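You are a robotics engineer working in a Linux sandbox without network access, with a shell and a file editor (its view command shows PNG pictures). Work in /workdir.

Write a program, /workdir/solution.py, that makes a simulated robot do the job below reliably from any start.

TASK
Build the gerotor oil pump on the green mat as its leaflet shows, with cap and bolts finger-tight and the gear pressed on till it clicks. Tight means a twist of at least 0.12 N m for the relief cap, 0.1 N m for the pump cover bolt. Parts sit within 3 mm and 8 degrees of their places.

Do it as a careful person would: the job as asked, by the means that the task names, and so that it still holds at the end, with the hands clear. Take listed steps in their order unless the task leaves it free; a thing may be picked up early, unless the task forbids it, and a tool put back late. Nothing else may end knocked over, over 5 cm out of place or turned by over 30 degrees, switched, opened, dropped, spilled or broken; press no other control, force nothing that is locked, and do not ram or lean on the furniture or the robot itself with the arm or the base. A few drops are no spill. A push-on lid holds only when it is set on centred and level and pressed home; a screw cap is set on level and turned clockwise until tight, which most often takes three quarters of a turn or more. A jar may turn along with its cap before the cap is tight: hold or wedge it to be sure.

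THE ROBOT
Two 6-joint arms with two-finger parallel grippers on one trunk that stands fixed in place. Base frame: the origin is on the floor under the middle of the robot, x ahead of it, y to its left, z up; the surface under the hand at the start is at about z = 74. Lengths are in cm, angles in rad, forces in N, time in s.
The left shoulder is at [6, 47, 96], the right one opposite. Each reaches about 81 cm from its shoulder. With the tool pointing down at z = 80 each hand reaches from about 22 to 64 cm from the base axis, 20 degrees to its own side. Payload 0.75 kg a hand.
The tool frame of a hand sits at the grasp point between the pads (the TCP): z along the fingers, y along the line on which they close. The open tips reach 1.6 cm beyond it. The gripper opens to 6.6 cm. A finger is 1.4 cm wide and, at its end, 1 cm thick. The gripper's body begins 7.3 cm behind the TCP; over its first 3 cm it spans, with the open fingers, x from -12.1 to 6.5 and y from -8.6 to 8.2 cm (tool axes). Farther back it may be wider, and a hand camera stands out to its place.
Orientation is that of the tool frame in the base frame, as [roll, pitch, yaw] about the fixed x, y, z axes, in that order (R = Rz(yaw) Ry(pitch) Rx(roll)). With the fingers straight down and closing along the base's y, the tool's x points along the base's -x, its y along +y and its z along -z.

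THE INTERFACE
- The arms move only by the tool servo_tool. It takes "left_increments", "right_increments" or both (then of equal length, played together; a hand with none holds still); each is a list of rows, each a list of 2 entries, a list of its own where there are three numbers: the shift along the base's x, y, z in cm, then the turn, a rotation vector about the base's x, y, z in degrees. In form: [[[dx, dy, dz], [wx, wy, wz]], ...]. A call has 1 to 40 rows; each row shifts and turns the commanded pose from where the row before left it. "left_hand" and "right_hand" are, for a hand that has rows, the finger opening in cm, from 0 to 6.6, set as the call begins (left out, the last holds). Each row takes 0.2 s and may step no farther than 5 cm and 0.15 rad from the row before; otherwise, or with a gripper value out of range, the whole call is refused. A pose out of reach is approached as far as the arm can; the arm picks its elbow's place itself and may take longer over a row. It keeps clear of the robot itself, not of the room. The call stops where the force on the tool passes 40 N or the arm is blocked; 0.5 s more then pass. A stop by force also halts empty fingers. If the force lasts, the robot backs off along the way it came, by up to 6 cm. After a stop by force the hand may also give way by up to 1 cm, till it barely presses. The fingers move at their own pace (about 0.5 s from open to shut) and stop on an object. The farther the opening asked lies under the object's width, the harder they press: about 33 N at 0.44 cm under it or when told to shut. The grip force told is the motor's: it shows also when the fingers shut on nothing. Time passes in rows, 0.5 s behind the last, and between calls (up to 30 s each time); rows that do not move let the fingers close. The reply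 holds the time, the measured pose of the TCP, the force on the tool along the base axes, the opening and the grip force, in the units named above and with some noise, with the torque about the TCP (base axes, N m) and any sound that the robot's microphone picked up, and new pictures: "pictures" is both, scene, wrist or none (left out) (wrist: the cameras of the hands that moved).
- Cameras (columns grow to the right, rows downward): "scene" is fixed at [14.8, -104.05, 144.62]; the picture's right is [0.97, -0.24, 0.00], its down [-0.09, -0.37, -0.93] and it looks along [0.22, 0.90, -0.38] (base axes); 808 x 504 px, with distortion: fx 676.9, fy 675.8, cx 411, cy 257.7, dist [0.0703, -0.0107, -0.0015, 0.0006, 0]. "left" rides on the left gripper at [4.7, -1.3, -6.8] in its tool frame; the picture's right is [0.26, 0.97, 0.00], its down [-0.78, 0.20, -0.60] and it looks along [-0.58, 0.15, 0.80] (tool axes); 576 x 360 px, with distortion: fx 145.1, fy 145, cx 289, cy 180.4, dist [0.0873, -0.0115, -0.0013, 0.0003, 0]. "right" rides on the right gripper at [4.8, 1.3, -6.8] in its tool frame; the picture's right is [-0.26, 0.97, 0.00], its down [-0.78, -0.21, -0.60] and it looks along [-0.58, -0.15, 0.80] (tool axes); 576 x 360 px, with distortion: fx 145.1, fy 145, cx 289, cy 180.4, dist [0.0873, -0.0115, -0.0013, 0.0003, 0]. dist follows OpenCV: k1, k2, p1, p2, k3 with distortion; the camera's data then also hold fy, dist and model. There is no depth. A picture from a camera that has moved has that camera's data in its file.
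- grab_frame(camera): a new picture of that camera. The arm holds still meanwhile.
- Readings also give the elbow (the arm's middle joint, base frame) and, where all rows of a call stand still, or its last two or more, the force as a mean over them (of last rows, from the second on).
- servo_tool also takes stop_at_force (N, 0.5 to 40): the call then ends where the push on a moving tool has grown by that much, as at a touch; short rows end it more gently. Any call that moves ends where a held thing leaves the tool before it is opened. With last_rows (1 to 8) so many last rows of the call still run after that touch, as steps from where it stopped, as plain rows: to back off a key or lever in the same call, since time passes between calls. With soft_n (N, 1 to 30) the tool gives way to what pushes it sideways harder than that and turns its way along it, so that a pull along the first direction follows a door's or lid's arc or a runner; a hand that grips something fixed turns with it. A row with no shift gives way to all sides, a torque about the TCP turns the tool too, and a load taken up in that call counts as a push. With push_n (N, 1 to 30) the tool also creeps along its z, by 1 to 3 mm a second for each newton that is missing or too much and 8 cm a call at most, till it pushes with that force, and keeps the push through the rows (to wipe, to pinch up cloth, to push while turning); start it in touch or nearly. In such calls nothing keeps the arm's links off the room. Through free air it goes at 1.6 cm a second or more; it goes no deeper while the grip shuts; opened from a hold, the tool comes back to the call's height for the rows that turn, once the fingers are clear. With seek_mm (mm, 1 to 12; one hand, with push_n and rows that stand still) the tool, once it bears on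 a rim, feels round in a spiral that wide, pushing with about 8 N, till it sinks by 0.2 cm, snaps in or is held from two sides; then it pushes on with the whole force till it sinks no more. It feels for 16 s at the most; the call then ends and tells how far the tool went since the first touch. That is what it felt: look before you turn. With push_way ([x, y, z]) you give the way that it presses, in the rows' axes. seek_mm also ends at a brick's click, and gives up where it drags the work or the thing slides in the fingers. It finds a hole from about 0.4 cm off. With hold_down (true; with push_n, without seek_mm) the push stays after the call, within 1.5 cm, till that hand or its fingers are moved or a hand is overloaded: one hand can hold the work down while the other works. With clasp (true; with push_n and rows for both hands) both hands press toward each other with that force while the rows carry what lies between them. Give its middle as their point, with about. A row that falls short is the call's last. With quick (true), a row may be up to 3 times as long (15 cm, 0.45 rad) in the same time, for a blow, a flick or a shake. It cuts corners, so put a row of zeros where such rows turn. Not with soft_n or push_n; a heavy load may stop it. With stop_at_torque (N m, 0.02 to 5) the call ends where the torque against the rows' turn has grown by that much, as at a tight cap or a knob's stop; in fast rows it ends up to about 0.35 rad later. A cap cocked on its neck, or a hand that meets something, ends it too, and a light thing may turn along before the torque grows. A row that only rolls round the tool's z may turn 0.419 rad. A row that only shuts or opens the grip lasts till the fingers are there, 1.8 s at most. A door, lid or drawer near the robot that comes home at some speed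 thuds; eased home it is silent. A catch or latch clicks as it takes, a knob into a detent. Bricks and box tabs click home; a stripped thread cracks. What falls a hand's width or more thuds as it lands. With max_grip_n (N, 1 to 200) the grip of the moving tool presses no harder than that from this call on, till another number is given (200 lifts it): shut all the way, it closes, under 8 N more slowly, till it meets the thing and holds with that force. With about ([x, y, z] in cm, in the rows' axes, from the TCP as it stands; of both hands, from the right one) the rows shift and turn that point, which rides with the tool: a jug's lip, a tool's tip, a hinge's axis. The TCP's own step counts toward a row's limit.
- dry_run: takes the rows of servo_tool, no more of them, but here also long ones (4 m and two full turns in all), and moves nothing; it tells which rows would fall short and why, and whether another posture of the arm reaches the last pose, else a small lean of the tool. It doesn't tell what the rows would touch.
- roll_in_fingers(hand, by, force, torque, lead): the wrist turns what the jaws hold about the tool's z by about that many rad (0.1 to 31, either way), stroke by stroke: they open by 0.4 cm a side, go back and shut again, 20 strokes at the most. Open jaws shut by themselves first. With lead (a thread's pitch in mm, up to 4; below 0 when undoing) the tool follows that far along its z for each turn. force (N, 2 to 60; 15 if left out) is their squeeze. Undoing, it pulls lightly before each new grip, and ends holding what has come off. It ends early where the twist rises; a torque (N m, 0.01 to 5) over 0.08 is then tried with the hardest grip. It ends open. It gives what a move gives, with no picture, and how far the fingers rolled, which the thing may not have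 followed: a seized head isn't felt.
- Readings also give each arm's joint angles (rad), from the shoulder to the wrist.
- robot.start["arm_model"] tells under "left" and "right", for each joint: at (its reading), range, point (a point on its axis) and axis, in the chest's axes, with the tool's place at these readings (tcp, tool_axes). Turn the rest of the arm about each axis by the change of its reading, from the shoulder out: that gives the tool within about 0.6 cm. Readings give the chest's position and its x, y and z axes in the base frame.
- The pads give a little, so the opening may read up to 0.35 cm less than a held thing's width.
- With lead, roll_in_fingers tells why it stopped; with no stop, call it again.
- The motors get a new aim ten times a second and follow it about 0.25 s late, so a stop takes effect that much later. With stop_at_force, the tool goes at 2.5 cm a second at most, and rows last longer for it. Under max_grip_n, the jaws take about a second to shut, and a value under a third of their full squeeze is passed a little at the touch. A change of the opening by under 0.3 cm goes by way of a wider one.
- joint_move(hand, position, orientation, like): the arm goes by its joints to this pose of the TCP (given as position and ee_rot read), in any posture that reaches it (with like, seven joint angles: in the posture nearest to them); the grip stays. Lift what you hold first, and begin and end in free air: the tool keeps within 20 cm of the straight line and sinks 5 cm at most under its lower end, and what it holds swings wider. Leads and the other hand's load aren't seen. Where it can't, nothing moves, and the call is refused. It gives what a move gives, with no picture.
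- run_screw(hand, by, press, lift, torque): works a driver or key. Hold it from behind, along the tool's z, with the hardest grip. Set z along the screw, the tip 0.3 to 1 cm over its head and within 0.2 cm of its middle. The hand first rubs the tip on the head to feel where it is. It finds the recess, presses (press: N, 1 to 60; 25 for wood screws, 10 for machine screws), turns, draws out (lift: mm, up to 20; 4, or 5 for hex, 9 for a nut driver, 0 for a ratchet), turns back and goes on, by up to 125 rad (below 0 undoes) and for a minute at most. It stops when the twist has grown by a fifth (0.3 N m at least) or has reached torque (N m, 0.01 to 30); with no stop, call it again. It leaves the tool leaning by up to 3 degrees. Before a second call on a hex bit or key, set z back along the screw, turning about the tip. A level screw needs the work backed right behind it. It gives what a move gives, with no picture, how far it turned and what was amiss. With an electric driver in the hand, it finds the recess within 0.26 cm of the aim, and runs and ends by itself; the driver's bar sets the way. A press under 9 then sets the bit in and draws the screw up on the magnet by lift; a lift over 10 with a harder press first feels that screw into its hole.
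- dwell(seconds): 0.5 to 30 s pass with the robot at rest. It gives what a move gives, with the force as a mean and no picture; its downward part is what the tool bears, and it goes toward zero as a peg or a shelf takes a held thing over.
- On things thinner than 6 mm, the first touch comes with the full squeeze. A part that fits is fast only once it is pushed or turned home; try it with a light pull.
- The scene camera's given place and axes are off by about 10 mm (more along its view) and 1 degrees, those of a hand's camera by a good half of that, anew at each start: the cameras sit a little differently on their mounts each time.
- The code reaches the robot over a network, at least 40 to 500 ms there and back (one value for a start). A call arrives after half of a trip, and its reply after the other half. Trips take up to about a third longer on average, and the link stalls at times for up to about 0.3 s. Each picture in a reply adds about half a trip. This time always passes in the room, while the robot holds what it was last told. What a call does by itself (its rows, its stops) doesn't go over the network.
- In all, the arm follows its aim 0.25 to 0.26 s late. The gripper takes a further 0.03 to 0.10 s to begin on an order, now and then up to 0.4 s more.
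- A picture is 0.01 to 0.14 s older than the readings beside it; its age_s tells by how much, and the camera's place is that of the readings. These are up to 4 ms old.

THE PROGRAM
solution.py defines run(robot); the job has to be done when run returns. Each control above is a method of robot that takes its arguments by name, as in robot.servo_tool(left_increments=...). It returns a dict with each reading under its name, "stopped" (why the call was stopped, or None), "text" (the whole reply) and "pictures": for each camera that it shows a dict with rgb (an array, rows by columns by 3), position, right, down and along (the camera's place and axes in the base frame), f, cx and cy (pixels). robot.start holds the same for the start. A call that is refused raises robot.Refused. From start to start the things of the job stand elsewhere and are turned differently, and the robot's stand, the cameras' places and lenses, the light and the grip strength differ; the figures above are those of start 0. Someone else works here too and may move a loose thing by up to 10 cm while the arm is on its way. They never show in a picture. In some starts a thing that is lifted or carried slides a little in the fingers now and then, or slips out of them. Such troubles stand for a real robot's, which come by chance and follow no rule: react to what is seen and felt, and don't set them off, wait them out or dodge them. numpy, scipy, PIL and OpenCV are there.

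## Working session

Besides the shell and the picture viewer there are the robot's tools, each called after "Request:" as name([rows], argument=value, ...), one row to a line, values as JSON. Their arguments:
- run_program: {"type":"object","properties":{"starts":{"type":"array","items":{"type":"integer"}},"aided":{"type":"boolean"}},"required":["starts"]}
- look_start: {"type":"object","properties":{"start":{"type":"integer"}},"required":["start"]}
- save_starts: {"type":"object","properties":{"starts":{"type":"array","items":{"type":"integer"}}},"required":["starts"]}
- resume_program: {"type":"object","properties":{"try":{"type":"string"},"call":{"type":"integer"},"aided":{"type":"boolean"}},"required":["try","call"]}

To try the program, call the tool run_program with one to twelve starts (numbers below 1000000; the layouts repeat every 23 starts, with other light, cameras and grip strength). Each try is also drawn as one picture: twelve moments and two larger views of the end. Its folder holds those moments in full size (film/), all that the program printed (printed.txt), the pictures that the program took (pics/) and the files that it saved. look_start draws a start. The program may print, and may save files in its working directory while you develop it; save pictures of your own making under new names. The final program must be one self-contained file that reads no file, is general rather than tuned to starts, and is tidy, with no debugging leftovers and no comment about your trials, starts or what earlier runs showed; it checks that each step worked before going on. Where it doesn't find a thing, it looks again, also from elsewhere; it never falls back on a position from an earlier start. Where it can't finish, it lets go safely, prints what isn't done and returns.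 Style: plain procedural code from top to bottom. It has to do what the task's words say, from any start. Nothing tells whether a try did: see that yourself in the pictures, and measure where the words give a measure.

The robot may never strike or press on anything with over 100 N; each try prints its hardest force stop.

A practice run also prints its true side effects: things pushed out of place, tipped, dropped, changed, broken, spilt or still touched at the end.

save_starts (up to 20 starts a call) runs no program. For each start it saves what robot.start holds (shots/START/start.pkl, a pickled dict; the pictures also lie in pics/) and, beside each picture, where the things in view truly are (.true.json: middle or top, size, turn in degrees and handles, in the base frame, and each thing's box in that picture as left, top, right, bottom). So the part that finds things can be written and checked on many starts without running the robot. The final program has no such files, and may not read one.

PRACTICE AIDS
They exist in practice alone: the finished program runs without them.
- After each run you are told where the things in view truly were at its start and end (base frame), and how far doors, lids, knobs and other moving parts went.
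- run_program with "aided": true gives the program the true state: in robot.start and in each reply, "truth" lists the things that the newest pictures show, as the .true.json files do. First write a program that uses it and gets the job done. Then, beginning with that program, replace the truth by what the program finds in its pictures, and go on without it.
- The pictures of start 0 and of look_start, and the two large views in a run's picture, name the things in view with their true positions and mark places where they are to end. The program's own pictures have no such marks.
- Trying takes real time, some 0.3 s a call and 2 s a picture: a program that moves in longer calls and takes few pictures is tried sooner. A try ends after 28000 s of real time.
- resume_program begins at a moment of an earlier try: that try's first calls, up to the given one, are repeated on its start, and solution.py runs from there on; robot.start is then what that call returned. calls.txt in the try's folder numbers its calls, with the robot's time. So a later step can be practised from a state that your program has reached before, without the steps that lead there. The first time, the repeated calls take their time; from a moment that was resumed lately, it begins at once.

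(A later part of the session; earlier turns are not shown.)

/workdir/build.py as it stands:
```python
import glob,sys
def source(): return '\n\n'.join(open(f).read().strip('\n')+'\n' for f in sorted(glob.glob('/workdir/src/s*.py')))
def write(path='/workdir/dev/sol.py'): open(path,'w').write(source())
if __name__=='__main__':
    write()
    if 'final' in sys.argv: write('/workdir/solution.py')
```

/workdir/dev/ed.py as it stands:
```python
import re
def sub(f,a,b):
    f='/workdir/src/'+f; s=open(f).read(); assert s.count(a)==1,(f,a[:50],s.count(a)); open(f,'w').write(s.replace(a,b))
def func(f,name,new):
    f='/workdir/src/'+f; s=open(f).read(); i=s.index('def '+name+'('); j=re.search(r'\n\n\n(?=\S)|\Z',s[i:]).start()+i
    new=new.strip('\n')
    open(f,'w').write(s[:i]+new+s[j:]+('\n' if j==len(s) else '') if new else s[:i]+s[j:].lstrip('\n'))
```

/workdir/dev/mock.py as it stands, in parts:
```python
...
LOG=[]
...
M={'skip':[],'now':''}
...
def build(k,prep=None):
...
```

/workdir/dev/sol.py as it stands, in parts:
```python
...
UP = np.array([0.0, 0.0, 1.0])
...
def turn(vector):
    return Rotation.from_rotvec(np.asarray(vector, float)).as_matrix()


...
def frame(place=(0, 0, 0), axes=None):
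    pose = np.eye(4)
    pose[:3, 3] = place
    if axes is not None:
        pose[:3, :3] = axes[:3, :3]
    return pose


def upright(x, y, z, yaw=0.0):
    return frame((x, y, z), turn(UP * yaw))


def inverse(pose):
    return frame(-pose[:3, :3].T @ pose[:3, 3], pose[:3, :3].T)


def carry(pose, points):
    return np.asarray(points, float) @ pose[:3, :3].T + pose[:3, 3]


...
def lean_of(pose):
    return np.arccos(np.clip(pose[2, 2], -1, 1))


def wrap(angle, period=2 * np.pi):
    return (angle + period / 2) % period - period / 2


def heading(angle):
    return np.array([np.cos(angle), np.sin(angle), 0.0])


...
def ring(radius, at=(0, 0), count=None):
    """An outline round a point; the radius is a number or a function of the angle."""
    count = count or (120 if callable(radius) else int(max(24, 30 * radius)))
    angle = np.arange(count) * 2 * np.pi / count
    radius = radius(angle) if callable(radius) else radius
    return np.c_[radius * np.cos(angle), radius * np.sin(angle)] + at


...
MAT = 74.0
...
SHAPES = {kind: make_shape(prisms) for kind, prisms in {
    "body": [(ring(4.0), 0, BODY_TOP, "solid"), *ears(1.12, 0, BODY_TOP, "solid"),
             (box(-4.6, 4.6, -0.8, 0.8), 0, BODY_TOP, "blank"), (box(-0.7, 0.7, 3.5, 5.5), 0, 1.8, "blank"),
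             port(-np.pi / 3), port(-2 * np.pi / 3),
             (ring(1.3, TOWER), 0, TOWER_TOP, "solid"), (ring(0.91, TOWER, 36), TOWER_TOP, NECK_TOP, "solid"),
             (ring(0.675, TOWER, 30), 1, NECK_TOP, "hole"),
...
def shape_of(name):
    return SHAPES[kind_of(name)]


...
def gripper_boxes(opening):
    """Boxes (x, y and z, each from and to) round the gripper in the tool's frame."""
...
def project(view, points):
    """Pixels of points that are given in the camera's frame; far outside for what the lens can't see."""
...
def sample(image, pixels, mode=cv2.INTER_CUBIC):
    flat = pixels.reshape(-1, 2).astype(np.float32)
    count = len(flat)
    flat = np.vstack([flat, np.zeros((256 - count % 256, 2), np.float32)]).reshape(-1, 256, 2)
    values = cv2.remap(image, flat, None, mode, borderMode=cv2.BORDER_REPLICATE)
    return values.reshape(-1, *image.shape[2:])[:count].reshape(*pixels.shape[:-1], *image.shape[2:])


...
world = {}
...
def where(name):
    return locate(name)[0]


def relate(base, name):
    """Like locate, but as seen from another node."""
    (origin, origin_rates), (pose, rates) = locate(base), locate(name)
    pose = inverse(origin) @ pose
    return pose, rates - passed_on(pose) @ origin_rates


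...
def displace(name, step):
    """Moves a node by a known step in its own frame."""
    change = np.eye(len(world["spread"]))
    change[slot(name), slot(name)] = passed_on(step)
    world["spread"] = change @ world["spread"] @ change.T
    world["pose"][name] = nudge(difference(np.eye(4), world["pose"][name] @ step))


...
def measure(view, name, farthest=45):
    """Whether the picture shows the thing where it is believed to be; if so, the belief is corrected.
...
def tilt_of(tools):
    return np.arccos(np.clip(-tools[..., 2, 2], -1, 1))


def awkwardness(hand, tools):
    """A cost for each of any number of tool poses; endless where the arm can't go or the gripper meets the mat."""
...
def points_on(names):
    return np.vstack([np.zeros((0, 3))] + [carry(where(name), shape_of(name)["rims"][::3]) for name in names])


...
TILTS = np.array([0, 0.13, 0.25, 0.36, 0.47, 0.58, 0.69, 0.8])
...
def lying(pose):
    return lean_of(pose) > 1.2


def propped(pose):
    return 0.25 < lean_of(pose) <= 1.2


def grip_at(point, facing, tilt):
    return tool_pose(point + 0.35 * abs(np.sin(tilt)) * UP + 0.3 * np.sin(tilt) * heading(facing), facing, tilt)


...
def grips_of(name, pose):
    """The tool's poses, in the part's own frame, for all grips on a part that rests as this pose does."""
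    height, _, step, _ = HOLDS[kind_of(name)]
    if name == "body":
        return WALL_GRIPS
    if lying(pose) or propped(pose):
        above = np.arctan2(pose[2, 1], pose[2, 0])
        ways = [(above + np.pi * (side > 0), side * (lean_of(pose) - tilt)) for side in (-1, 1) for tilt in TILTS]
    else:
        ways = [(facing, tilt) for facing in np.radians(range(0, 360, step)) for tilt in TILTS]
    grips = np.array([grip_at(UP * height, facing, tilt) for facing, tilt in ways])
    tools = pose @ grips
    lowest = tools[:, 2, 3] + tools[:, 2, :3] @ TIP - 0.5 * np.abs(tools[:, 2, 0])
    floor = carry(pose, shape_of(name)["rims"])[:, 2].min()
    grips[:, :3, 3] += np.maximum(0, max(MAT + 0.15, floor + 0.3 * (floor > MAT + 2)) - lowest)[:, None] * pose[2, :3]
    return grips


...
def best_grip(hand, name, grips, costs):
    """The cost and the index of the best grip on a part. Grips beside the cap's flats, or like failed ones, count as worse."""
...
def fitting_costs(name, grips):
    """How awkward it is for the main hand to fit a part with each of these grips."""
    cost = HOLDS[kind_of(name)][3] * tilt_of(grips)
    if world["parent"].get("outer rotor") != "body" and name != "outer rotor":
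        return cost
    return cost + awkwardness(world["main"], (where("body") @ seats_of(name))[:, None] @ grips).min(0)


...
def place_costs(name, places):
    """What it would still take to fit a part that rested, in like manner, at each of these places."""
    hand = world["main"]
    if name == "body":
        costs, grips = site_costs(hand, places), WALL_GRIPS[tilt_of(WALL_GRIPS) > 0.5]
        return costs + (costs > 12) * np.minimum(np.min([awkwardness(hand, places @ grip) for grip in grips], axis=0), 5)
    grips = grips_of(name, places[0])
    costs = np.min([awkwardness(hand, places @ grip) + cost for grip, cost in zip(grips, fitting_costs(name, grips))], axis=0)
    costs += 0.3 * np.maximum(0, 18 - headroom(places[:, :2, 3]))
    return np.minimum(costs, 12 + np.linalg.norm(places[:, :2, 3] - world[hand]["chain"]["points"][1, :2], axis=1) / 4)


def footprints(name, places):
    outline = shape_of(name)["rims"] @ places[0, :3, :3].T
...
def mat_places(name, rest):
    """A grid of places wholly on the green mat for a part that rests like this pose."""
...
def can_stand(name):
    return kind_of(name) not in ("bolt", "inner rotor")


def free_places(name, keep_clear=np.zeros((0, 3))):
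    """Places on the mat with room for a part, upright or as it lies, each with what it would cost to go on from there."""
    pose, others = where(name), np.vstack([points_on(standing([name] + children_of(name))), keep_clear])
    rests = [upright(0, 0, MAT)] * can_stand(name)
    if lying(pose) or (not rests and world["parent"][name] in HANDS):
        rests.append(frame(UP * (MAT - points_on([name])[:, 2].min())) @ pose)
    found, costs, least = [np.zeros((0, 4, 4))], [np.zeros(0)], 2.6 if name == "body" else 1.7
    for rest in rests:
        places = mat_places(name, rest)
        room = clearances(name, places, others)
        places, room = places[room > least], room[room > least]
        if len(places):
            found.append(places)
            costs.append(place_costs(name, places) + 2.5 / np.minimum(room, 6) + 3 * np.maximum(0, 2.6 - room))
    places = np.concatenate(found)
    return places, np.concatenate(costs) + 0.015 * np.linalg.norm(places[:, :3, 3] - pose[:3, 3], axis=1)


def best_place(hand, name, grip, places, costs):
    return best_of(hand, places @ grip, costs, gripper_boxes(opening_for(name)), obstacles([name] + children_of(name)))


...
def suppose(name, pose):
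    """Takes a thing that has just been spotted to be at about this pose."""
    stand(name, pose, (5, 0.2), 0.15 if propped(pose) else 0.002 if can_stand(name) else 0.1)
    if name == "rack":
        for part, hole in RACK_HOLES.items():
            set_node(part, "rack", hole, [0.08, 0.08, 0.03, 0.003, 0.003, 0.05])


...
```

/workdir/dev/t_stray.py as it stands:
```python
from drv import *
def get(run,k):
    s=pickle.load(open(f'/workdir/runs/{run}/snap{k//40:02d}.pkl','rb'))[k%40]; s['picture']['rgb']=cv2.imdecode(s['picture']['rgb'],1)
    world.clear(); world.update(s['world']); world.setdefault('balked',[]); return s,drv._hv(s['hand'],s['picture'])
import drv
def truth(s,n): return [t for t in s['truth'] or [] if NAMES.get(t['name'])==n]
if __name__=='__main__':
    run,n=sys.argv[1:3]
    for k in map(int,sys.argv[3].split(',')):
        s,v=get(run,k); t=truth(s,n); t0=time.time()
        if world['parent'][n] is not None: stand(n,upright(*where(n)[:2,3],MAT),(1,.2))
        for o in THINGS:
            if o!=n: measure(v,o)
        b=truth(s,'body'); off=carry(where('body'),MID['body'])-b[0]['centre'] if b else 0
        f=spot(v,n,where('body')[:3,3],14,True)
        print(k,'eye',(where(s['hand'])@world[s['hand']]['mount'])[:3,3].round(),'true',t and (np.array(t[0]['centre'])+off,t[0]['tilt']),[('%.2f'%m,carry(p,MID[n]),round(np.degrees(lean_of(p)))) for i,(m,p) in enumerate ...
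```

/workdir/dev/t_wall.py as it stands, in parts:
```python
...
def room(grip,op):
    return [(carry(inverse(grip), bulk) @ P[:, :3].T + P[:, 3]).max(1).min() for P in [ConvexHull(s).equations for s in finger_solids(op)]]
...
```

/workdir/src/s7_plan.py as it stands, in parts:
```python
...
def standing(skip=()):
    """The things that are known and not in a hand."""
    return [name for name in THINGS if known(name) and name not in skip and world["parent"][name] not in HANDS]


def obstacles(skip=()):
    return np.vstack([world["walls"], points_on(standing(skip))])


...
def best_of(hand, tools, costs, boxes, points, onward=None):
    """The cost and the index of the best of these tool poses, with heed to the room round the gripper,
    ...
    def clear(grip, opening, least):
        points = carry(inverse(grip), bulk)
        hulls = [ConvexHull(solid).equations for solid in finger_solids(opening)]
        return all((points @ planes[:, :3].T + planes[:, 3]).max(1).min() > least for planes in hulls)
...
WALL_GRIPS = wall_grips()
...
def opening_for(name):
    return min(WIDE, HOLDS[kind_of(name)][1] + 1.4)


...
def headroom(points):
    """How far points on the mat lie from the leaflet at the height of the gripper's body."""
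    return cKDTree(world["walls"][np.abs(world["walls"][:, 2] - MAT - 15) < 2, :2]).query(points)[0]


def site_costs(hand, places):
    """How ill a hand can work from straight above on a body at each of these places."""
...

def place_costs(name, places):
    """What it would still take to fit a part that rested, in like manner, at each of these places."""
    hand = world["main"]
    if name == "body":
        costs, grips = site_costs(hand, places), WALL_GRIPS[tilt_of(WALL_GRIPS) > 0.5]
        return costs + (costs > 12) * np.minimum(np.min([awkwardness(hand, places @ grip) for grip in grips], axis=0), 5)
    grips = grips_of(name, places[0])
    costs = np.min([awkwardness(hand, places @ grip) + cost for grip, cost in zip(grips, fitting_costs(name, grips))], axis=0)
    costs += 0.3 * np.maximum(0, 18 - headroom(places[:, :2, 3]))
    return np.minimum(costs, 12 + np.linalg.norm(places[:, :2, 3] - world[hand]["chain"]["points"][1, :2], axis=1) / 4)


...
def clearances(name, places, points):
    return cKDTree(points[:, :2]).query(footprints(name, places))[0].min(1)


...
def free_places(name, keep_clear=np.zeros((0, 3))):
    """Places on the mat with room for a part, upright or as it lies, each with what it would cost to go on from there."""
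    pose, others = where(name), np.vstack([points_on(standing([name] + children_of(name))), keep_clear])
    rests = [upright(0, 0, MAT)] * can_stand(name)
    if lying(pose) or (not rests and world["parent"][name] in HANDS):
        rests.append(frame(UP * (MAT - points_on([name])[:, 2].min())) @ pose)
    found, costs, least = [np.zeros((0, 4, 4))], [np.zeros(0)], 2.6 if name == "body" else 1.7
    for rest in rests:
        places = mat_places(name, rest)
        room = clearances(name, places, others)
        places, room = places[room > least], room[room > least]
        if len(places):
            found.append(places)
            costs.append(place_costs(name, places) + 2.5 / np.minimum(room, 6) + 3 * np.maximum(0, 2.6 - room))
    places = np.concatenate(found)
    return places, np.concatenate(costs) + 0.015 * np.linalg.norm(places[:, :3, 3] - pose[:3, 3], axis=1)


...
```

```bash
cd /workdir/dev; while pgrep -f t_capway.py >/dev/null; do sleep 3; [ $((++n)) -gt 100 ] && break; done; grep 031_ /tmp/cw1.txt | awk '$4==0' | sort -k13 -n | head -6; echo;  grep 031_ /tmp/cw1.txt | awk '$4!=0' | cut -c1-80 | head -50
```

```text
031_start954 76 tilt 0 lean 0 d 12 ang 19 score 0.77 0.78 0.79 0.79
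031_start954 75 tilt 0 lean 0 d 14 ang 17 score 0.79 0.81 0.80 0.80
031_start960 68 tilt 0 lean 0 d 14 ang 21 score 0.83 0.83 0.83 0.85
031_start960 67 tilt 0 lean 0 d 14 ang 16 score 0.85 0.85 0.84 0.83
031_start960 69 tilt 0 lean 0 d 12 ang 25 score 0.76 0.88 0.90 0.90
031_start952 75 tilt 0 lean 0 d 13 ang 20 score 0.81 0.89 0.88 0.89

031_start952 84 tilt 90 lean 90 d 14 ang 88 score 0.69 0.23 -0.00 8.00 10 11 12 
031_start952 85 tilt 90 lean 90 d 12 ang 98 score 0.66 0.39 0.01 9.00 11 12 12 1
031_start952 86 tilt 90 lean 90 d 12 ang 104 score 0.66 0.31 0.02 10.00 12 12 12
031_start952 87 tilt 90 lean 90 d 10 ang 107 score 0.59 0.37 0.02 11.00 13 13 12
031_start952 88 tilt 90 lean 90 d 8 ang 111 score 0.58 0.42 0.01 11.00 13 13 11 
031_start952 92 tilt 90 lean 91 d 12 ang 104 score 0.56 0.34 -0.01 7.00 8 9 10 9
031_start952 93 tilt 90 lean 91 d 12 ang 94 score 0.56 0.32 -0.01 8.00 9 10 10 9
031_start952 94 tilt 90 lean 90 d 13 ang 77 score 0.60 0.01 0.46 7.00 9 10 11 11
031_start952 95 tilt 90 lean 90 d 11 ang 74 score 0.50 0.01 0.55 6.00 8 9 10 11 
031_start952 96 tilt 90 lean 90 d 9 ang 73 score 0.42 0.01 0.62 7.00 8 9 10 10 1
031_start957 67 tilt 180 lean 0 d 15 ang 36 score 0.73 0.40 0.38 0.41
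031_start957 68 tilt 180 lean 0 d 12 ang 23 score 0.61 0.36 0.34 0.38
031_start957 69 tilt 180 lean 0 d 13 ang 31 score 0.78 0.24 0.21 0.28
031_start957 70 tilt 180 lean 0 d 12 ang 35 score 0.69 0.22 0.18 0.26
031_start957 71 tilt 180 lean 0 d 11 ang 41 score 0.60 0.23 0.20 0.26
031_start957 90 tilt 180 lean 0 d 14 ang 29 score 0.77 0.23 0.21 0.24
031_start957 94 tilt 180 lean 0 d 14 ang 16 score 0.71 0.25 0.24 0.28
031_start957 95 tilt 180 lean 0 d 14 ang 21 score 0.81 0.33 0.28 0.33
031_start957 96 tilt 180 lean 0 d 12 ang 24 score 0.70 0.26 0.22 0.28
031_start957 97 tilt 180 lean 0 d 11 ang 27 score 0.57 0.31 0.26 0.34
031_start957 118 tilt 180 lean 0 d 15 ang 19 score 0.84 0.31 0.30 0.31
031_start957 122 tilt 180 lean 0 d 14 ang 16 score 0.77 0.30 0.27 0.32
031_start957 123 tilt 180 lean 0 d 14 ang 20 score 0.81 0.28 0.26 0.29
031_start957 124 tilt 180 lean 0 d 12 ang 24 score 0.72 0.26 0.25 0.29
031_start957 125 tilt 180 lean 0 d 11 ang 27 score 0.58 0.30 0.25 0.32
031_start957 147 tilt 180 lean 0 d 15 ang 20 score 0.80 0.27 0.27 0.28
031_start957 151 tilt 180 lean 0 d 14 ang 15 score 0.77 0.28 0.26 0.28
031_start957 152 tilt 180 lean 0 d 14 ang 21 score 0.79 0.28 0.26 0.28
031_start957 153 tilt 180 lean 0 d 12 ang 24 score 0.69 0.25 0.23 0.28
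031_start957 154 tilt 180 lean 0 d 11 ang 27 score 0.58 0.29 0.25 0.32
031_start957 172 tilt 180 lean 0 d 15 ang 19 score 0.81 0.30 0.29 0.32
031_start957 176 tilt 180 lean 0 d 14 ang 15 score 0.77 0.29 0.26 0.31
031_start957 177 tilt 180 lean 0 d 14 ang 22 score 0.80 0.29 0.26 0.31
031_start957 178 tilt 180 lean 0 d 12 ang 24 score 0.71 0.25 0.25 0.29
031_start957 179 tilt 180 lean 0 d 11 ang 27 score 0.62 0.29 0.25 0.34
031_start957 201 tilt 180 lean 0 d 15 ang 19 score 0.83 0.25 0.24 0.28
031_start957 205 tilt 180 lean 0 d 14 ang 15 score 0.74 0.27 0.24 0.29
031_start957 206 tilt 180 lean 0 d 14 ang 21 score 0.80 0.29 0.26 0.31
031_start957 207 tilt 180 lean 0 d 12 ang 25 score 0.66 0.30 0.28 0.35
031_start957 208 tilt 180 lean 0 d 11 ang 28 score 0.63 0.31 0.25 0.34
031_start957 209 tilt 180 lean 0 d 11 ang 27 score 0.59 0.31 0.27 0.34
031_start957 229 tilt 180 lean 0 d 15 ang 20 score 0.80 0.26 0.25 0.30
031_start957 233 tilt 180 lean 0 d 14 ang 16 score 0.68 0.32 0.27 0.35
031_start957 234 tilt 180 lean 0 d 14 ang 21 score 0.77 0.27 0.25 0.31
031_start957 235 tilt 180 lean 0 d 12 ang 23 score 0.72 0.26 0.23 0.30
031_start957 236 tilt 180 lean 0 d 11 ang 28 score 0.59 0.31 0.28 0.34
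031_start957 256 tilt 180 lean 0 d 15 ang 20 score 0.82 0.26 0.25 0.27
031_start957 260 tilt 180 lean 0 d 14 ang 16 score 0.77 0.27 0.24 0.29
031_start957 261 tilt 180 lean 0 d 14 ang 21 score 0.82 0.27 0.25 0.29
031_start957 262 tilt 180 lean 0 d 12 ang 25 score 0.64 0.27 0.22 0.32
```

```bash
cd /workdir/dev; export OMP_NUM_THREADS=1 OPENBLAS_NUM_THREADS=1; cp -r ../src /tmp/src_031; python3 - <<'EOF'
from ed import *
func('s8_find.py','adopt','''
def cap_reversed(view):
    """Whether a picture shows the cap the other way round than is believed.
    Its open end shows a dark bore, and a groove runs round it near the closed one."""
    def shades(points):
        return sample(view["tone"][..., 1], project(view, carry(view["back"] @ relate(view["hand"], "cap")[0], points)))
    x, y, z = where("cap")[2, :3]
    if abs(z) > 0.7:
        bore, corners = (np.median(shades(np.c_[ring(radius, count=6), [1.9 * (z > 0)] * 6])) for radius in (0.65, 1.1))
        return (bore < 0.56 * corners) == (z > 0)
    flat = np.linspace([(1.08, across, 0) for across in (-0.4, -0.2, 0, 0.2, 0.4)], (0, 0, 1.9) * np.ones((5, 3)), 39)
    flat = np.array([[(1.08, across, along) for across in np.linspace(-0.4, 0.4, 7)] for along in np.linspace(0, 1.9, 39)])
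    profile = shades(flat @ turn(UP * np.arctan2(y, x)).T).mean(1)
    dips = np.minimum(profile[:-6], profile[6:]) - profile[3:-3]
    return dips[1:8].max() > dips[-8:-1].max()


def adopt(view, name, finds):
    """Believes the first of the finds in a picture, and tells whether there is one."""
    for _, pose in finds[:1]:
        suppose(name, pose)
        measure(view, name, 3)
        measure(view, name, 3)
        if name == "cap" and cap_reversed(view):
            displace(name, frame(UP * 1.9, turn((np.pi, 0, 0))))
    return bool(finds)
'''.replace('''    flat = np.linspace([(1.08, across, 0) for across in (-0.4, -0.2, 0, 0.2, 0.4)], (0, 0, 1.9) * np.ones((5, 3)), 39)\n''',''))
sub('s7_plan.py','''def grip_at(''','''def inverted(pose):
    return lean_of(pose) > 2.6


def grip_at(''')
sub('s7_plan.py','''    if lying(pose) or propped(pose):
        above''','''    if inverted(pose):
        ways = [(facing, np.pi - tilt) for facing in np.arange(6) * np.pi / 3 for tilt in TILTS]
    elif lying(pose) or propped(pose):
        above''')
sub('s7_plan.py','''    """Places on the mat with room for a part, upright or as it lies, each with what it would cost to go on from there."""''',
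'''    """Places on the mat with room for a part, upright or as it lies, each with what it would cost to go on from there.
    A part on its head is first laid on its side."""''')
sub('s7_plan.py','''        rests.append(frame(UP * (MAT - points_on([name])[:, 2].min())) @ pose)
''','''        rests.append(frame(UP * (MAT - points_on([name])[:, 2].min())) @ pose)
    if inverted(pose):
        side = frame(UP * (MAT + shape_of(name)["bounds"][1, 0]), turn((0, np.pi / 2, 0)))
        rests += [side @ upright(0, 0, 0, roll) for roll in np.arange(6) * np.pi / 3]
''')
EOF
sed -n 42,50p ../src/s1_geom.py; sed -n 63,70p ../src/s1_geom.py; python3 ../build.py; cat mock.py; python3 -c "
import sol; print(sol.SHAPES['cap']['bounds'])"
```

```text
def nudge(step):
    return frame(step[:3], turn(step[3:]))


def difference(pose, other):
    """The step (shift, turn), in the axes of pose, that leads from pose to other."""
    step = inverse(pose) @ other
    return np.r_[step[:3, 3], turn_vector(step)]

def yaw_of(pose):
    return np.arctan2(pose[1, 0] - pose[0, 1], pose[0, 0] + pose[1, 1])


def lean_of(pose):
    return np.arccos(np.clip(pose[2, 2], -1, 1))


"""kinematic mock of the planner: no robot, no vision"""
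from lay import *
import os
LOG=[]
def _move(hand,goal,opening=None,**k):
    j=sol.joints_for(hand,goal)
    if j is None: raise RuntimeError(f'{hand} unreachable {goal[:3,3]}')
    a=world[hand]
    if opening is not None: a['opening']=opening
    pts=obstacles(M['skip']); r=min(room_round(forward(a['chain'],q+a['error'])[0],gripper_boxes(a['opening']),pts) for q in np.linspace(a['joints'],j,12))
    if r<.05: LOG.append(f'!room {r:.2f} {M["now"]} at {goal[:3,3].round()}')
    a['joints']=a['aim']=j
M={'skip':[],'now':''}
def _lower(hand,goal,point=TIP,force=4):
    world[hand]['joints']=sol.joints_for(hand,goal); return 0.
def _pause(hand,rows=1,opening=None,**k):
    if opening is not None: world[hand]['opening']=opening if opening else HOLDS[kind_of(M['now'])][1]-.1
    return {}
def _inspect(n):
    M['skip']=[]; M['now']=n
    v=view_of(top_of(n),12) or view_of(top_of(n),17)
    if not v: LOG.append('!no view '+n)
_pick=sol.pick
def pick(h,n,g):
    M['mover']-=world['parent'][n] is None
    if M['mover']==0:
        M['mover']=-1; P,half=world['mat']
        for _ in range(200):
            Q=frame(M['R'].uniform(6,10)*heading(M['R'].uniform(0,7)))@where(n)@upright(0,0,0,M['R'].normal(0,.1))
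            if clearances(n,Q[None],points_on(standing([n])))[0]>1.2 and (np.abs(carry(inverse(P),Q[:3,3])[:2])<half-3).all() and min(from_shoulder(x,Q[:3,3])[0] for x in HANDS)<72.5:
                world['pose'][n]=Q; LOG.append('MOVED '+n); raise RuntimeError('moved')
    M['now']=n; M['skip']=[n,world['parent'][n]]; LOG.append(f"{n[:3]}{n[-1] if 'bolt' in n else ''}:{h[0]}{np.degrees(tilt_of(where(n)@g)):.0f}"+(f"[{drags_for(h,n,where(n)@g):.1f}/{free_run(h,n):.1f}]" if drags_for(h,n,where(n)@g)>0 else '')); _pick(h,n,g)
_put=sol.put
def put(h,n,p): LOG[-1]+='>'; _put(h,n,p); world['pose'][n]=frame((*M['R'].normal(0,.25,2),0))@world['pose'][n]@upright(0,0,0,M['R'].normal(0,.05))
sol.pick=pick; sol.put=put
sol.move=_move; sol.lower=_lower; sol.pause=_pause; sol.inspect=_inspect
sol.settle=lambda h,g,*a,**k:None
sol.press=lambda *a,**k:None
sol.picture_by=lambda h:{'hand':h}
sol.measure=lambda *a:True
sol.check_hold=lambda *a:True
sol.restate=lambda *a:None; sol.descend=lambda h,n,g,x:_lower(h,g)
sol.prominence=lambda *a:1
def scatter(k):
    R=np.random.default_rng(k); u=R.random()
    rack=upright(30,8.9,74,-np.pi/4) if u<.07 else upright(50.8,12.1,74,-.75*np.pi) if u<.14 and k>=5000 else upright(R.choice([32.5,37.5,42.5]),.1+5*R.integers(6),74,-np.pi/2)
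    for n in THINGS: world['pose'].pop(n,None)
    set_node('rack',None,rack,np.full(6,.01))
    for n,h in RACK_HOLES.items(): set_node(n,'rack',h,np.full(6,.01))
    for n,(a,b,c,d) in {'body':(13,32,9,28),'outer rotor':(-3,20,7,30),'cover':(-3,20,10,30),'gear':(-3,34,-4,31),'cap':(-3,35,-5,31.6),'plunger':(-3,35,-5,31.6)}.items():
        while 1:
            P=rack@upright(R.uniform(a,b),R.uniform(c,d),0,R.uniform(-3.2,3.2)); o=[x for x in standing() if x!='rack' and x not in RACK_HOLES]
            if clearances(n,P[None],points_on(['rack']))[0]>.8 and abs(carry(inverse(rack),P[:3,3])[1])>1.7 and (not o or clearances(n,P[None],points_on(o))[0]>2.7) and all(length(P[:2,3]-where(x)[:2,3])>5 for x in o) and min(from_shoulder(h,P[:3,3])[0] for h in HANDS)<72.5: break
        set_node(n,None,P,np.full(6,.01))
    outline_mat(carry(where('rack'),[(x,y,0) for x in (-6.5,35.5) for y in (-6,33)]*2))
def again(f,*a):
    for i in range(4):
        try: return f(*a)
        except RuntimeError as e:
            if i==3 or children_of(world['main']): raise
            if str(e)!='moved': LOG.append('?'+str(e)[-22:])
def build(k,prep=None):
    LOG.clear(); load(k%23); M['R']=np.random.default_rng(k)
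    if k>=1000: scatter(k)
    if k>=23:
        for h in HANDS: world[h]['error']=M['R'].normal(0,1,6)*np.radians([1.5,1,1.5,4,2,3])*.7
    R=M['R']
    if k>=23: outline_mat(carry(where('rack'),[(x,y,0) for x in (-7.2+R.normal(0,.15),36.1+R.normal(0,.25)) for y in (-6+R.normal(0,.3),33+R.normal(0,.3))]*2))
    M['mover']=R.integers(1,5) if os.environ.get('MOVE') else -1
    if prep: prep()
    t=time.time(); choose_arm(); LOG.append(world['main']); ims=[top(k%23,3.0,(230,255))]
    try:
        call_on(world['main']); again(sol.place_body); ims.append(top(k%23,3.0,(230,255)))
        for n in SEATS:
            again(sol.fetch,n); M['skip']=['body']+children_of('body'); seat=sol.insert(n); LOG[-1]+='/%.1f'%postures(world['main'],where(world['main']))[1][3]; sol.let_go(world['main'],n,'body',seat)
    except RuntimeError as e: LOG.append('!! '+str(e))
    if '!' in ''.join(LOG) or '?' in ''.join(LOG) or not os.environ.get('Q'): print(k,' '.join(LOG),'%.0fs'%(time.time()-t)); return ims[0 if k>=1000 else -1]
if __name__=='__main__':
    ks=[k for a in sys.argv[1:] for k in (range(*map(int,a.split(':'))) if ':' in a else [int(a)])]
    ims=[i for i in [build(k) for k in ks] if i is not None][:24]; ims+=[ims[0]*0]*(-len(ims)%6)
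    cv2.imwrite('../v/m%d.png'%ks[0],np.vstack([np.hstack(ims[i:i+6]) for i in range(0,len(ims),6)])[...,::-1])
[[-1.45285008 -1.285       0.        ]
 [ 1.45285008  1.285       1.89999998]]
```

```bash
cd /workdir/dev; export OMP_NUM_THREADS=1 OPENBLAS_NUM_THREADS=1; python3 - <<'EOF'
from ed import *
sub('s7_plan.py','''        side = frame(UP * (MAT + shape_of(name)["bounds"][1, 0]), turn((0, np.pi / 2, 0)))
        rests += [side @ upright(0, 0, 0, roll) for roll in np.arange(6) * np.pi / 3]
''','''        sides = [turn((0, np.pi / 2, 0)) @ turn(UP * roll) for roll in np.arange(6) * np.pi / 3]
        rests += [frame(UP * (MAT - (shape_of(name)["rims"] @ axes[2]).min()), axes) for axes in sides]
''')
EOF
python3 ../build.py; cat > t_invcap.py <<'EOF'
from mock import *
import mock
_f=sol.fetch; done={}
def fetch(n):
    if n=='cap' and not done.get('x'):
        done['x']=1; R=M['R']; P,half=world['mat']
        for _ in range(500):
            Q=upright(*(where('body')[:2,3]+R.uniform(6,18)*heading(R.uniform(0,7))[:2]),MAT,R.uniform(0,7))@frame(UP*1.9,turn((np.pi,0,0)))
            if clearances(n,Q[None],points_on(standing([n])))[0]>.8 and (np.abs(carry(inverse(P),Q[:3,3])[:2])<half-1).all(): break
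        world['pose'][n]=Q; LOG.clear(); LOG.append('INV %s'%Q[:2,3].round())
    return _f(n)
sol.fetch=fetch
_p=sol.put
def put(h,n,p):
    _p(h,n,p); P=world['pose'][n]; LOG[-1]+='%.0f'%np.degrees(lean_of(P))
    if n=='cap' and 1.2<lean_of(P)<2 and abs(wrap(np.arctan2(P[2,1],P[2,0]),np.pi/3))<.2:
        P=P@upright(0,0,0,np.pi/6); P[2,3]=MAT+1.085; world['pose'][n]=P
sol.put=put
for k in range(*map(int,sys.argv[1].split(':'))):
    done.clear(); build(k)
EOF
(timeout 550 python3 t_invcap.py 0:12 > /tmp/i1.txt 2>&1 &); timeout 550 python3 t_invcap.py 12:23 > /tmp/i2.txt 2>&1; sleep 20; cut -c1-200 /tmp/i1.txt /tmp/i2.txt
```

```text
12 INV [ 39. -11.] cap:l40>90 cap:r0>90 cap:r40>0 cap:r0/-0.0 cov:r33>0 cov:r0/-0.0 bol1:r0/-0.0 bol2:r0/0.0 gea:r14/0.0 6s
13 INV [ 56. -12.] cap:r7>180 cap:r40>90 cap:r0>90 cap:r40>0 cap:r0/-0.0 cov:l21>0 cov:r0/-0.0 bol1:r0/-0.0 bol2:r0/0.0 gea:r0/-0.0 6s
14 INV [52. -4.] cap:r40>90 cap:l40/1.4 cov:l0/0.0 bol1:l0/0.0 bol2:l0/-0.0 gea:l21/-0.1 5s
15 INV [57. 25.] cap:l40>90 cap:l0>90 cap:l40>0 cap:l0/0.0 cov:l33[0.4/11.0]>0 cov:l0/0.0 bol1:l0/-0.0 bol2:l0/-0.0 gea:l14/-0.0 7s
16 INV [49.  2.] cap:l40>90 cap:r40>0 cap:r0/-0.0 cov:l40[0.9/12.5]>0 cov:r7/0.1 bol1:r7/0.1 bol2:r0/-0.0 gea:r0/0.0 6s
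17 INV [ 47. -29.] cap:r0>180 cap:r40>90 cap:r0>90 cap:r0>90 cap:r0>90 cap:r0>90 ?e brought within reach cap:r0>90 cap:r0>90 cap:r0>90 cap:r0>90 cap:r0>90 cap:r0>90 ?e brought within reach cap:r0>90 c
18 INV [38. 24.] cap:l0>180 cap:l40>90 cap:l0>90 cap:l40>0 cap:l0/-0.0 cov:l27>0 cov:l0/0.0 bol1:l0/0.0 bol2:l0/-0.0 gea:l0/0.0 8s
19 INV [40.  2.] cap:r40>90 cap:l33/-1.0 cov:l27/0.5 bol1:l0/-0.0 bol2:l0/0.0 gea:r40[0.4/12.5]>0 gea:l0/-0.0 6s
20 INV [40.  1.] cap:r40>90 cap:l40>0 cap:l0/0.0 cov:l27>0 cov:l0/-0.0 bol1:l0/-0.0 bol2:l0/0.0 gea:l0/0.0 5s
21 INV [58. 15.] cap:l14>180 cap:l0>180 cap:l0>180 cap:l0>180 cap:l0>180 cap:l0>180 ?e brought within reach cap:l0>180 cap:l0>180 cap:l0>180 cap:l0>180 cap:l0>180 cap:l0>180 ?e brought within reach ca
22 INV [43.  3.] cap:l0>180 cap:l0>180 cap:l0>180 cap:l0>180 cap:l0>180 cap:l0>180 ?e brought within reach cap:l0>180 cap:l0>180 cap:l0>180 cap:l0>180 cap:l0>180 cap:l0>180 ?e brought within reach cap
```

```bash
cd /workdir/dev; export OMP_NUM_THREADS=1 OPENBLAS_NUM_THREADS=1; pkill -f t_invcap; python3 - <<'EOF'
from ed import *
sub('s7_plan.py','''    grips = grips_of(name, places[0])
    costs = np.min([awkwardness(hand, places @ grip) + cost for grip, cost in zip(grips, fitting_costs(name, grips))], axis=0)
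''','''    grips = grips_of(name, places[0])
    onward = fitting_costs(name, grips)
    for rest in righted(name, places[0]) * lying(places[0]):
        turned = mat_places(name, rest)[::7]
        onward = np.minimum(onward, [2 + 7 * lying(rest) + awkwardness(hand, turned @ grip).min() for grip in grips])
    costs = np.min([awkwardness(hand, places @ grip) + cost for grip, cost in zip(grips, onward)], axis=0)
'''.replace('righted(name, places[0]) * lying(places[0])','righted(name, places[0]) if lying(places[0]) else []'))
sub('s7_plan.py','''def free_places(''','''def righted(name, pose):
    """The ways to set a part down that lead to its standing upright. If it is on its head, it is first laid on its side."""
    sides = [turn((0, np.pi / 2, 0)) @ turn(UP * roll) for roll in np.arange(6) * np.pi / 3]
    ways = sides if inverted(pose) else [np.eye(3)] * can_stand(name)
    return [frame(UP * (MAT - (shape_of(name)["rims"] @ axes[2]).min()), axes) for axes in ways]


def free_places(''')
sub('s7_plan.py','''    """Places on the mat with room for a part, upright or as it lies, each with what it would cost to go on from there.
    A part on its head is first laid on its side."""''','''    """Places on the mat with room for a part, righted or as it lies, each with what it would cost to go on from there."""''')
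sub('s7_plan.py','''    rests = [upright(0, 0, MAT)] * can_stand(name)
    if lying''','''    rests = righted(name, pose)
    if lying''')
sub('s7_plan.py','''    if inverted(pose):
        sides = [turn((0, np.pi / 2, 0)) @ turn(UP * roll) for roll in np.arange(6) * np.pi / 3]
        rests += [frame(UP * (MAT - (shape_of(name)["rims"] @ axes[2]).min()), axes) for axes in sides]
''','')
EOF
python3 ../build.py; python3 -c "
import sol
for k,s in sol.SHAPES.items(): print(k, s['rims'][:,2].min())"
(timeout 500 python3 -u t_invcap.py 0:12 > /tmp/i1.txt 2>&1 &); timeout 500 python3 -u t_invcap.py 12:23 > /tmp/i2.txt 2>&1; sleep 25; cut -c1-130 /tmp/i1.txt /tmp/i2.txt
```

```text
body 0.0
outer rotor 0.0
inner rotor -1.1
plunger 0.0
spring 0.0
cap 0.0
cover 0.0
bolt -1.5
gear 0.0
rack 0.0
0 INV [55. 10.] cov:l21>0 gea:l27>0 cov:l21>0 gea:l14>0 cov:l21>0 gea:l7>0 ?e brought within reach cov:r14>0 gea:l7>0 cov:r14>0 ge
1 INV [ 59. -28.] cap:r0>180 cap:r40>90 cap:r0>90 cap:r0>90 cap:r0>90 cap:r0>90 ?e brought within reach cap:r0>90 cap:r0>90 cap:r0
2 INV [43.  3.] cap:r40>90 cap:l21>90 cap:l46/-0.9 cov:l21/0.2 bol1:l0/0.0 bol2:l0/-0.0 gea:r7>0 gea:l0/-0.0 6s
3 INV [ 38. -10.] cap:r0>180 cap:r0>180 cap:r0>180 cap:r0>180 cap:r0>180 cap:r40>180 ?e brought within reach cap:r0>180 cap:r0>180
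4 INV [51. -8.] cap:r0>180 cap:r0>180 cap:r0>180 cap:r0>180 cap:r0>180 cap:r0>180 ?e brought within reach cap:r0>180 cap:r0>180 ca
5 INV [ 56. -14.] cap:r14>180 cap:r40>90 cap:r0>90 cap:r40>0 cap:r0/-0.0 cov:l33>0 cov:r7/-0.1 bol1:r14/0.3 bol2:r0/-0.0 gea:r0/-0
6 INV [55. 21.] cap:l40>90 cap:l0>90 cap:l40>0 cap:l0/0.0 cov:l0/-0.0 bol1:l0/0.0 bol2:l0/-0.0 gea:r0>0 gea:l0/-0.0 5s
7 INV [52. 30.] cap:l40>90 cap:l40>0 cap:l0/-0.0 cov:l0/-0.0 bol1:l0/0.0 bol2:l0/-0.0 gea:l14/-0.0 4s
8 INV [52.  5.] cap:l14>180 cap:l40>90 cap:l0>90 cap:l0>90 cap:l0>90 cap:l0>90 ?e brought within reach cap:l0>90 cap:l0>90 cap:l0>
12 INV [ 39. -11.] cap:l40>90 cap:r0>90 cap:r40>0 cap:r0/-0.0 cov:r33>0 cov:r0/-0.0 bol1:r0/-0.0 bol2:r0/0.0 gea:r14/0.0 5s
13 INV [ 56. -12.] cap:r7>180 cap:r40>180 cap:r40>180 cap:r40>180 cap:r40>180 cap:r0>180 ?e brought within reach cap:r0>180 cap:r0
14 INV [52. -4.] cap:r40>90 cap:l0>90 cap:l0>90 cap:l0>90 cap:l0>90 cap:l0>90 ?e brought within reach cap:l0>90 cap:l0>90 cap:l0>9
15 INV [57. 25.] cap:l40>90 cap:l0>90 cap:l40>0 cap:l0/0.0 cov:l33[0.4/11.0]>0 cov:l0/0.0 bol1:l0/-0.0 bol2:l0/-0.0 gea:l14/-0.0 7
16 INV [49.  2.] cap:l40>90 cap:r40>0 cap:r0/-0.0 cov:l40[0.9/12.5]>0 cov:r7/0.1 bol1:r7/0.1 bol2:r0/-0.0 gea:r0/0.0 6s
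17 INV [ 47. -29.] cap:r0>180 cap:r40>90 cap:r0>90 cap:r0>90 cap:r0>90 cap:r0>90 ?e brought within reach cap:r0>90 cap:r0>90 cap:r
18 INV [38. 24.] cap:l0>180 cap:l40>90 cap:l0>90 cap:l40>0 cap:l0/-0.0 cov:l27>0 cov:l0/0.0 bol1:l0/0.0 bol2:l0/-0.0 gea:l0/0.0 7s
19 INV [40.  2.] cap:r40>90 cap:l33/-1.0 cov:l27/0.5 bol1:l0/-0.0 bol2:l0/0.0 gea:r40[0.4/12.5]>0 gea:l0/-0.0 6s
20 INV [40.  1.] cap:r40>90 cap:l40>0 cap:l0/0.0 cov:l27>0 cov:l0/-0.0 bol1:l0/-0.0 bol2:l0/0.0 gea:l0/0.0 5s
21 INV [58. 15.] cap:l14>180 cap:r40>90 cap:l27>90 cap:l21>90 cap:l14>90 cap:l7>90 ?e brought within reach cap:l7>90 cap:l7>90 cap
22 INV [43.  3.] cap:l0>180 cap:l0>180 cap:r40>90 cap:l27>90 cap:l14>90 cap:l7>90 ?e brought within reach cap:l7>90 cap:l7>90 cap:
```

```bash
cd /workdir/dev; export OMP_NUM_THREADS=1 OPENBLAS_NUM_THREADS=1; pkill -f t_invcap; grep -n -A22 "^def postures" ../src/s6_move.py; grep -n -A8 "^def tool_pose" ../src/s6_move.py; cat > t_inv2.py <<'EOF'
import sys; ks=sys.argv[1]; sys.argv[1]='0:0'
from t_invcap import *
import t_invcap
_b=sol.best_shift; cnt=[0]
def bs(n,*a):
    r=_b(n,*a)
    if n=='cap' and lying(where(n)):
        cnt[0]+=1
        P=where(n); places,costs=free_places(n); L=np.degrees(np.arccos(np.clip(places[:,2,2],-1,1))).round(); grips=grips_of(n,P)
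        print('cap at',P[:2,3].round(),'lean %.0f'%np.degrees(lean_of(P)),'axis',P[:2,2].round(1),'main',world['main'],'plan %.1f'%r[0],r[1],r[1] and '%.0f'%np.degrees(lean_of(r[3])))
        for l in np.unique(L):
            for h in HANDS:
                a=awkwardness(h,P@grips); m=L==l
                T=np.array([awkwardness(h,places[m]@g)+costs[m] for g in grips])+a[:,None]; i,j=np.unravel_index(T.argmin(),T.shape)
                print('    to',l,h,'total %.1f pick %.1f placecost %.1f'%(T.min(),a[i],costs[m][j]),'tilts %.0f %.0f'%(np.degrees(tilt_of(P@grips[i])),np.degrees(tilt_of(places[m][j]@grips[i]))),places[m][j][:2,3].round(), 'best_grip %.1f'%best_grip(h,n,grips[i:i+1],np.zeros(1))[0],'put %.1f'%best_place(h,n,grips[i],places[m],costs[m])[0])
        if cnt[0]>3: raise SystemExit
    return r
sol.best_shift=bs
done.clear(); build(int(ks))
EOF
python3 t_inv2.py 17 | tail -16 & python3 t_inv2.py 4 > /tmp/i4.txt; wait; tail -8 /tmp/i4.txt
```

```text
76:def postures(hand, tools):
77-    """For any number of tool poses: how far the wrist is from the shoulder, and the rough joint angles, elbow up."""
78-    across, ahead = tools[..., :3, 1], tools[..., :3, 2]
79-    wrist = tools[..., :3, 3] - WRIST * ahead - world[hand]["chain"]["points"][1]
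80-    stretch = np.linalg.norm(wrist, axis=-1)
81-    bearing, rise = np.arctan2(wrist[..., 1], wrist[..., 0]), np.arcsin(wrist[..., 2] / stretch)
82-    bend = np.arccos(np.minimum(stretch / ARM, 1))
83-    forearm = np.stack([np.cos(bend - rise) * np.cos(bearing), np.cos(bend - rise) * np.sin(bearing), np.sin(rise - bend)], -1)
84-    side = np.stack([-np.sin(bearing), np.cos(bearing), 0 * bearing], -1)
85-    hinge = np.cross(forearm, ahead)
86-    return stretch, np.stack([-bearing, np.pi / 2 - 0.2 - rise - bend, 2 * bend + 0.2,
87-                              np.arctan2(-(side * ahead).sum(-1), (side * hinge).sum(-1)),
88-                              np.arccos(np.clip((forearm * ahead).sum(-1), -1, 1)),
89-                              np.arctan2((np.cross(hinge, ahead) * across).sum(-1), (hinge * across).sum(-1))], -1)
90-
91-
92-def joints_for(hand, goal):
93-    """The readings at which the tool truly stands at the goal, or None if the arm can't get there."""
94-    arm = world[hand]
95-    goal = goal @ inverse(world["pose"][hand + " play"] @ world["pose"][hand])
96-    joints = solve_joints(arm["chain"], goal, postures(hand, goal)[1] + [0, -0.02, 0.04, 0, 0, 0])
97-    if joints is None:
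98-        return None
61:def tool_pose(tips, facing, tilt=0.0):
62-    """The tool with its fingertips at a point, its camera looking along a heading and its fingers tilted that way."""
63-    return frame(tips, turn(UP * facing) @ turn((0, -tilt, 0)) @ DOWN) @ frame(-TIP)
64-
65-
66-def facing_of(tools):
67-    return np.arctan2(-tools[..., 0, 1], tools[..., 1, 1])
68-
69-
    to 180.0 right total 13.5 pick 0.0 placecost 13.5 tilts 0 0 [ 37. -27.] best_grip inf put 13.5
cap at [ 37. -26.] lean 180 axis [0. 0.] main right plan 12.7 right 90
    to 90.0 left total inf pick inf placecost 31.9 tilts 0 90 [41. 10.] best_grip inf put inf
    to 90.0 right total 11.3 pick 1.4 placecost 7.3 tilts 40 50 [ 45. -13.] best_grip inf put 10.8
    to 180.0 left total inf pick inf placecost 17.5 tilts 0 0 [33. 10.] best_grip inf put 14.7
    to 180.0 right total 13.3 pick 0.0 placecost 13.3 tilts 0 0 [ 37. -27.] best_grip 0.0 put 13.4
cap at [ 41. -19.] lean 90 axis [ 0.9 -0.5] main right plan 6.8 right 90
    to 0.0 left total inf pick inf placecost 6.8 tilts 0 90 [33. 10.] best_grip inf put inf
    to 0.0 right total 5.1 pick 1.7 placecost 0.9 tilts 40 50 [ 43. -17.] best_grip inf put 4.3
    to 90.0 left total inf pick inf placecost 32.2 tilts 0 0 [41. 10.] best_grip inf put 7.8
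    to 90.0 right total 6.7 pick 0.2 placecost 6.5 tilts 0 0 [ 37. -27.] best_grip 0.2 put 6.5
cap at [ 38. -27.] lean 90 axis [0.9 0.5] main right plan 6.5 right 90
    to 0.0 left total inf pick inf placecost 6.9 tilts 0 90 [33. 10.] best_grip inf put inf
    to 0.0 right total 4.9 pick 1.4 placecost 1.0 tilts 40 50 [ 43. -19.] best_grip inf put 4.3
    to 90.0 left total inf pick inf placecost 32.3 tilts 0 0 [41. 10.] best_grip inf put 7.9
    to 90.0 right total 6.3 pick 0.0 placecost 6.3 tilts 0 0 [ 37. -27.] best_grip 0.1 put 6.4
    to 90.0 right total 11.8 pick 1.4 placecost 7.8 tilts 40 50 [ 51. -17.] best_grip inf put 17.4
    to 180.0 left total inf pick inf placecost 17.7 tilts 0 0 [33. 10.] best_grip inf put 14.7
    to 180.0 right total 13.5 pick 0.0 placecost 13.4 tilts 0 0 [ 33. -28.] best_grip 0.0 put 13.5
cap at [ 34. -27.] lean 180 axis [-0.  0.] main right plan 13.5 right 180
    to 90.0 left total inf pick inf placecost 31.9 tilts 0 90 [41. 10.] best_grip inf put inf
    to 90.0 right total 11.8 pick 1.4 placecost 7.8 tilts 40 50 [ 51. -17.] best_grip inf put 17.4
    to 180.0 left total inf pick inf placecost 17.7 tilts 0 0 [33. 10.] best_grip inf put 14.7
    to 180.0 right total 13.5 pick 0.0 placecost 13.4 tilts 0 0 [ 33. -28.] best_grip 0.1 put 13.5
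```

```bash
cd /workdir/dev; export OMP_NUM_THREADS=1 OPENBLAS_NUM_THREADS=1; python3 - <<'EOF'
from ed import *
func('s7_plan.py','place_costs','''
def fallen_costs(name, places):
    """What it would take to fit, or else to right, a part that lay at each of these places. Such grips take a lot of room."""
    hand, grips = world["main"], grips_of(name, places[0])
    onward, boxes, points = fitting_costs(name, grips), gripper_boxes(opening_for(name)) + (-0.5, 0.5), obstacles([name])
    for rest in righted(name, places[0]):
        turned = mat_places(name, rest)[::7]
        costs = [best_of(hand, turned @ grip, 2 + 7 * lying(rest), boxes, points)[0] for grip in grips]
        onward = np.minimum(onward, costs)
    return np.array([best_of(hand, place @ grips, onward, boxes, points)[0] for place in places])


def place_costs(name, places):
    """What it would still take to fit a part that rested, in like manner, at each of these places."""
    hand = world["main"]
    if name == "body":
        costs, grips = site_costs(hand, places), WALL_GRIPS[tilt_of(WALL_GRIPS) > 0.5]
        return costs + (costs > 12) * np.minimum(np.min([awkwardness(hand, places @ grip) for grip in grips], axis=0), 5)
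    if lying(places[0]):
        costs = fallen_costs(name, places)
    else:
        grips = grips_of(name, places[0])
        costs = np.min([awkwardness(hand, places @ grip) + cost for grip, cost in zip(grips, fitting_costs(name, grips))], axis=0)
    costs += 0.3 * np.maximum(0, 18 - headroom(places[:, :2, 3]))
    return np.minimum(costs, 12 + np.linalg.norm(places[:, :2, 3] - world[hand]["chain"]["points"][1, :2], axis=1) / 4)
''')
sub('s7_plan.py','''        places = mat_places(name, rest)
''','''        places = mat_places(name, rest)[::5 if lying(rest) else 1]
''')
EOF
python3 ../build.py
(timeout 500 python3 -u t_invcap.py 0:12 > /tmp/i1.txt 2>&1 &); timeout 500 python3 -u t_invcap.py 12:23 > /tmp/i2.txt 2>&1; sleep 25; sed -e 's/ cov:.* \([0-9]*s\)$/ \1/' /tmp/i1.txt /tmp/i2.txt | cut -c1-130
```

```text
0 INV [55. 10.] 59s
1 INV [ 59. -28.] cap:r0>180 cap:r0>180 cap:r0>180 cap:r0>180 cap:r0>180 cap:r0>180 ?e brought within reach cap:r0>180 cap:r0>180 
2 INV [43.  3.] cap:r40>90 cap:l40>0 cap:l0/0.0 7s
3 INV [ 38. -10.] cap:r0>180 cap:r0>180 cap:r0>180 cap:r0>180 cap:r0>180 cap:r0>180 ?e brought within reach cap:r0>180 cap:r0>180 
4 INV [51. -8.] cap:r0>180 cap:r0>180 cap:r0>180 cap:r0>180 cap:r0>180 cap:r0>180 ?e brought within reach cap:r0>180 cap:r0>180 ca
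5 INV [ 56. -14.] cap:r14>180 cap:r0>180 cap:r0>180 cap:r0>180 cap:r0>180 cap:r0>180 ?e brought within reach cap:r0>180 cap:r0>180
6 INV [55. 21.] cap:l0>180 cap:l0>180 cap:l0>180 cap:l0>180 cap:l0>180 cap:l0>180 ?e brought within reach cap:l0>180 cap:l0>180 ca
12 INV [ 39. -11.] cap:r0>180 cap:r0>180 cap:r0>180 cap:r0>180 cap:r0>180 cap:r0>180 ?e brought within reach cap:r0>180 cap:r0>180
13 INV [ 56. -12.] cap:r7>180 cap:r0>180 cap:r0>180 cap:r0>180 cap:r0>180 cap:r0>180 ?e brought within reach cap:r0>180 cap:r0>180
14 INV [52. -4.] cap:r40>90 cap:l40>0 cap:l0/-0.0 9s
15 INV [57. 25.] cap:l21>180 cap:l0>180 cap:l40>180 cap:l0>180 cap:l0>180 cap:l0>180 ?e brought within reach cap:l0>180 cap:l0>180
16 INV [49.  2.] cap:l40>90 cap:r40>0 cap:r0/-0.0 7s
17 INV [ 47. -29.] cap:r0>180 cap:r0>180 cap:r0>180 cap:r0>180 cap:r0>180 cap:r0>180 ?e brought within reach cap:r0>180 cap:r0>180
18 INV [38. 24.] cap:l0>180 cap:r40>90 cap:l40>0 cap:l0/-0.0 8s
19 INV [40.  2.] cap:r40>90 cap:l40>0 cap:l0/0.0 8s
20 INV [40.  1.] cap:r40>90 cap:l40>0 cap:l0/0.0 6s
21 INV [58. 15.] cap:l21>180 cap:r40>90 cap:l46/-1.0 10s
22 INV [43.  3.] cap:l0>180 cap:l0>180 cap:l0>180 cap:l0>180 cap:l0>180 cap:l0>180 ?e brought within reach cap:l0>180 cap:l0>180 c
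```

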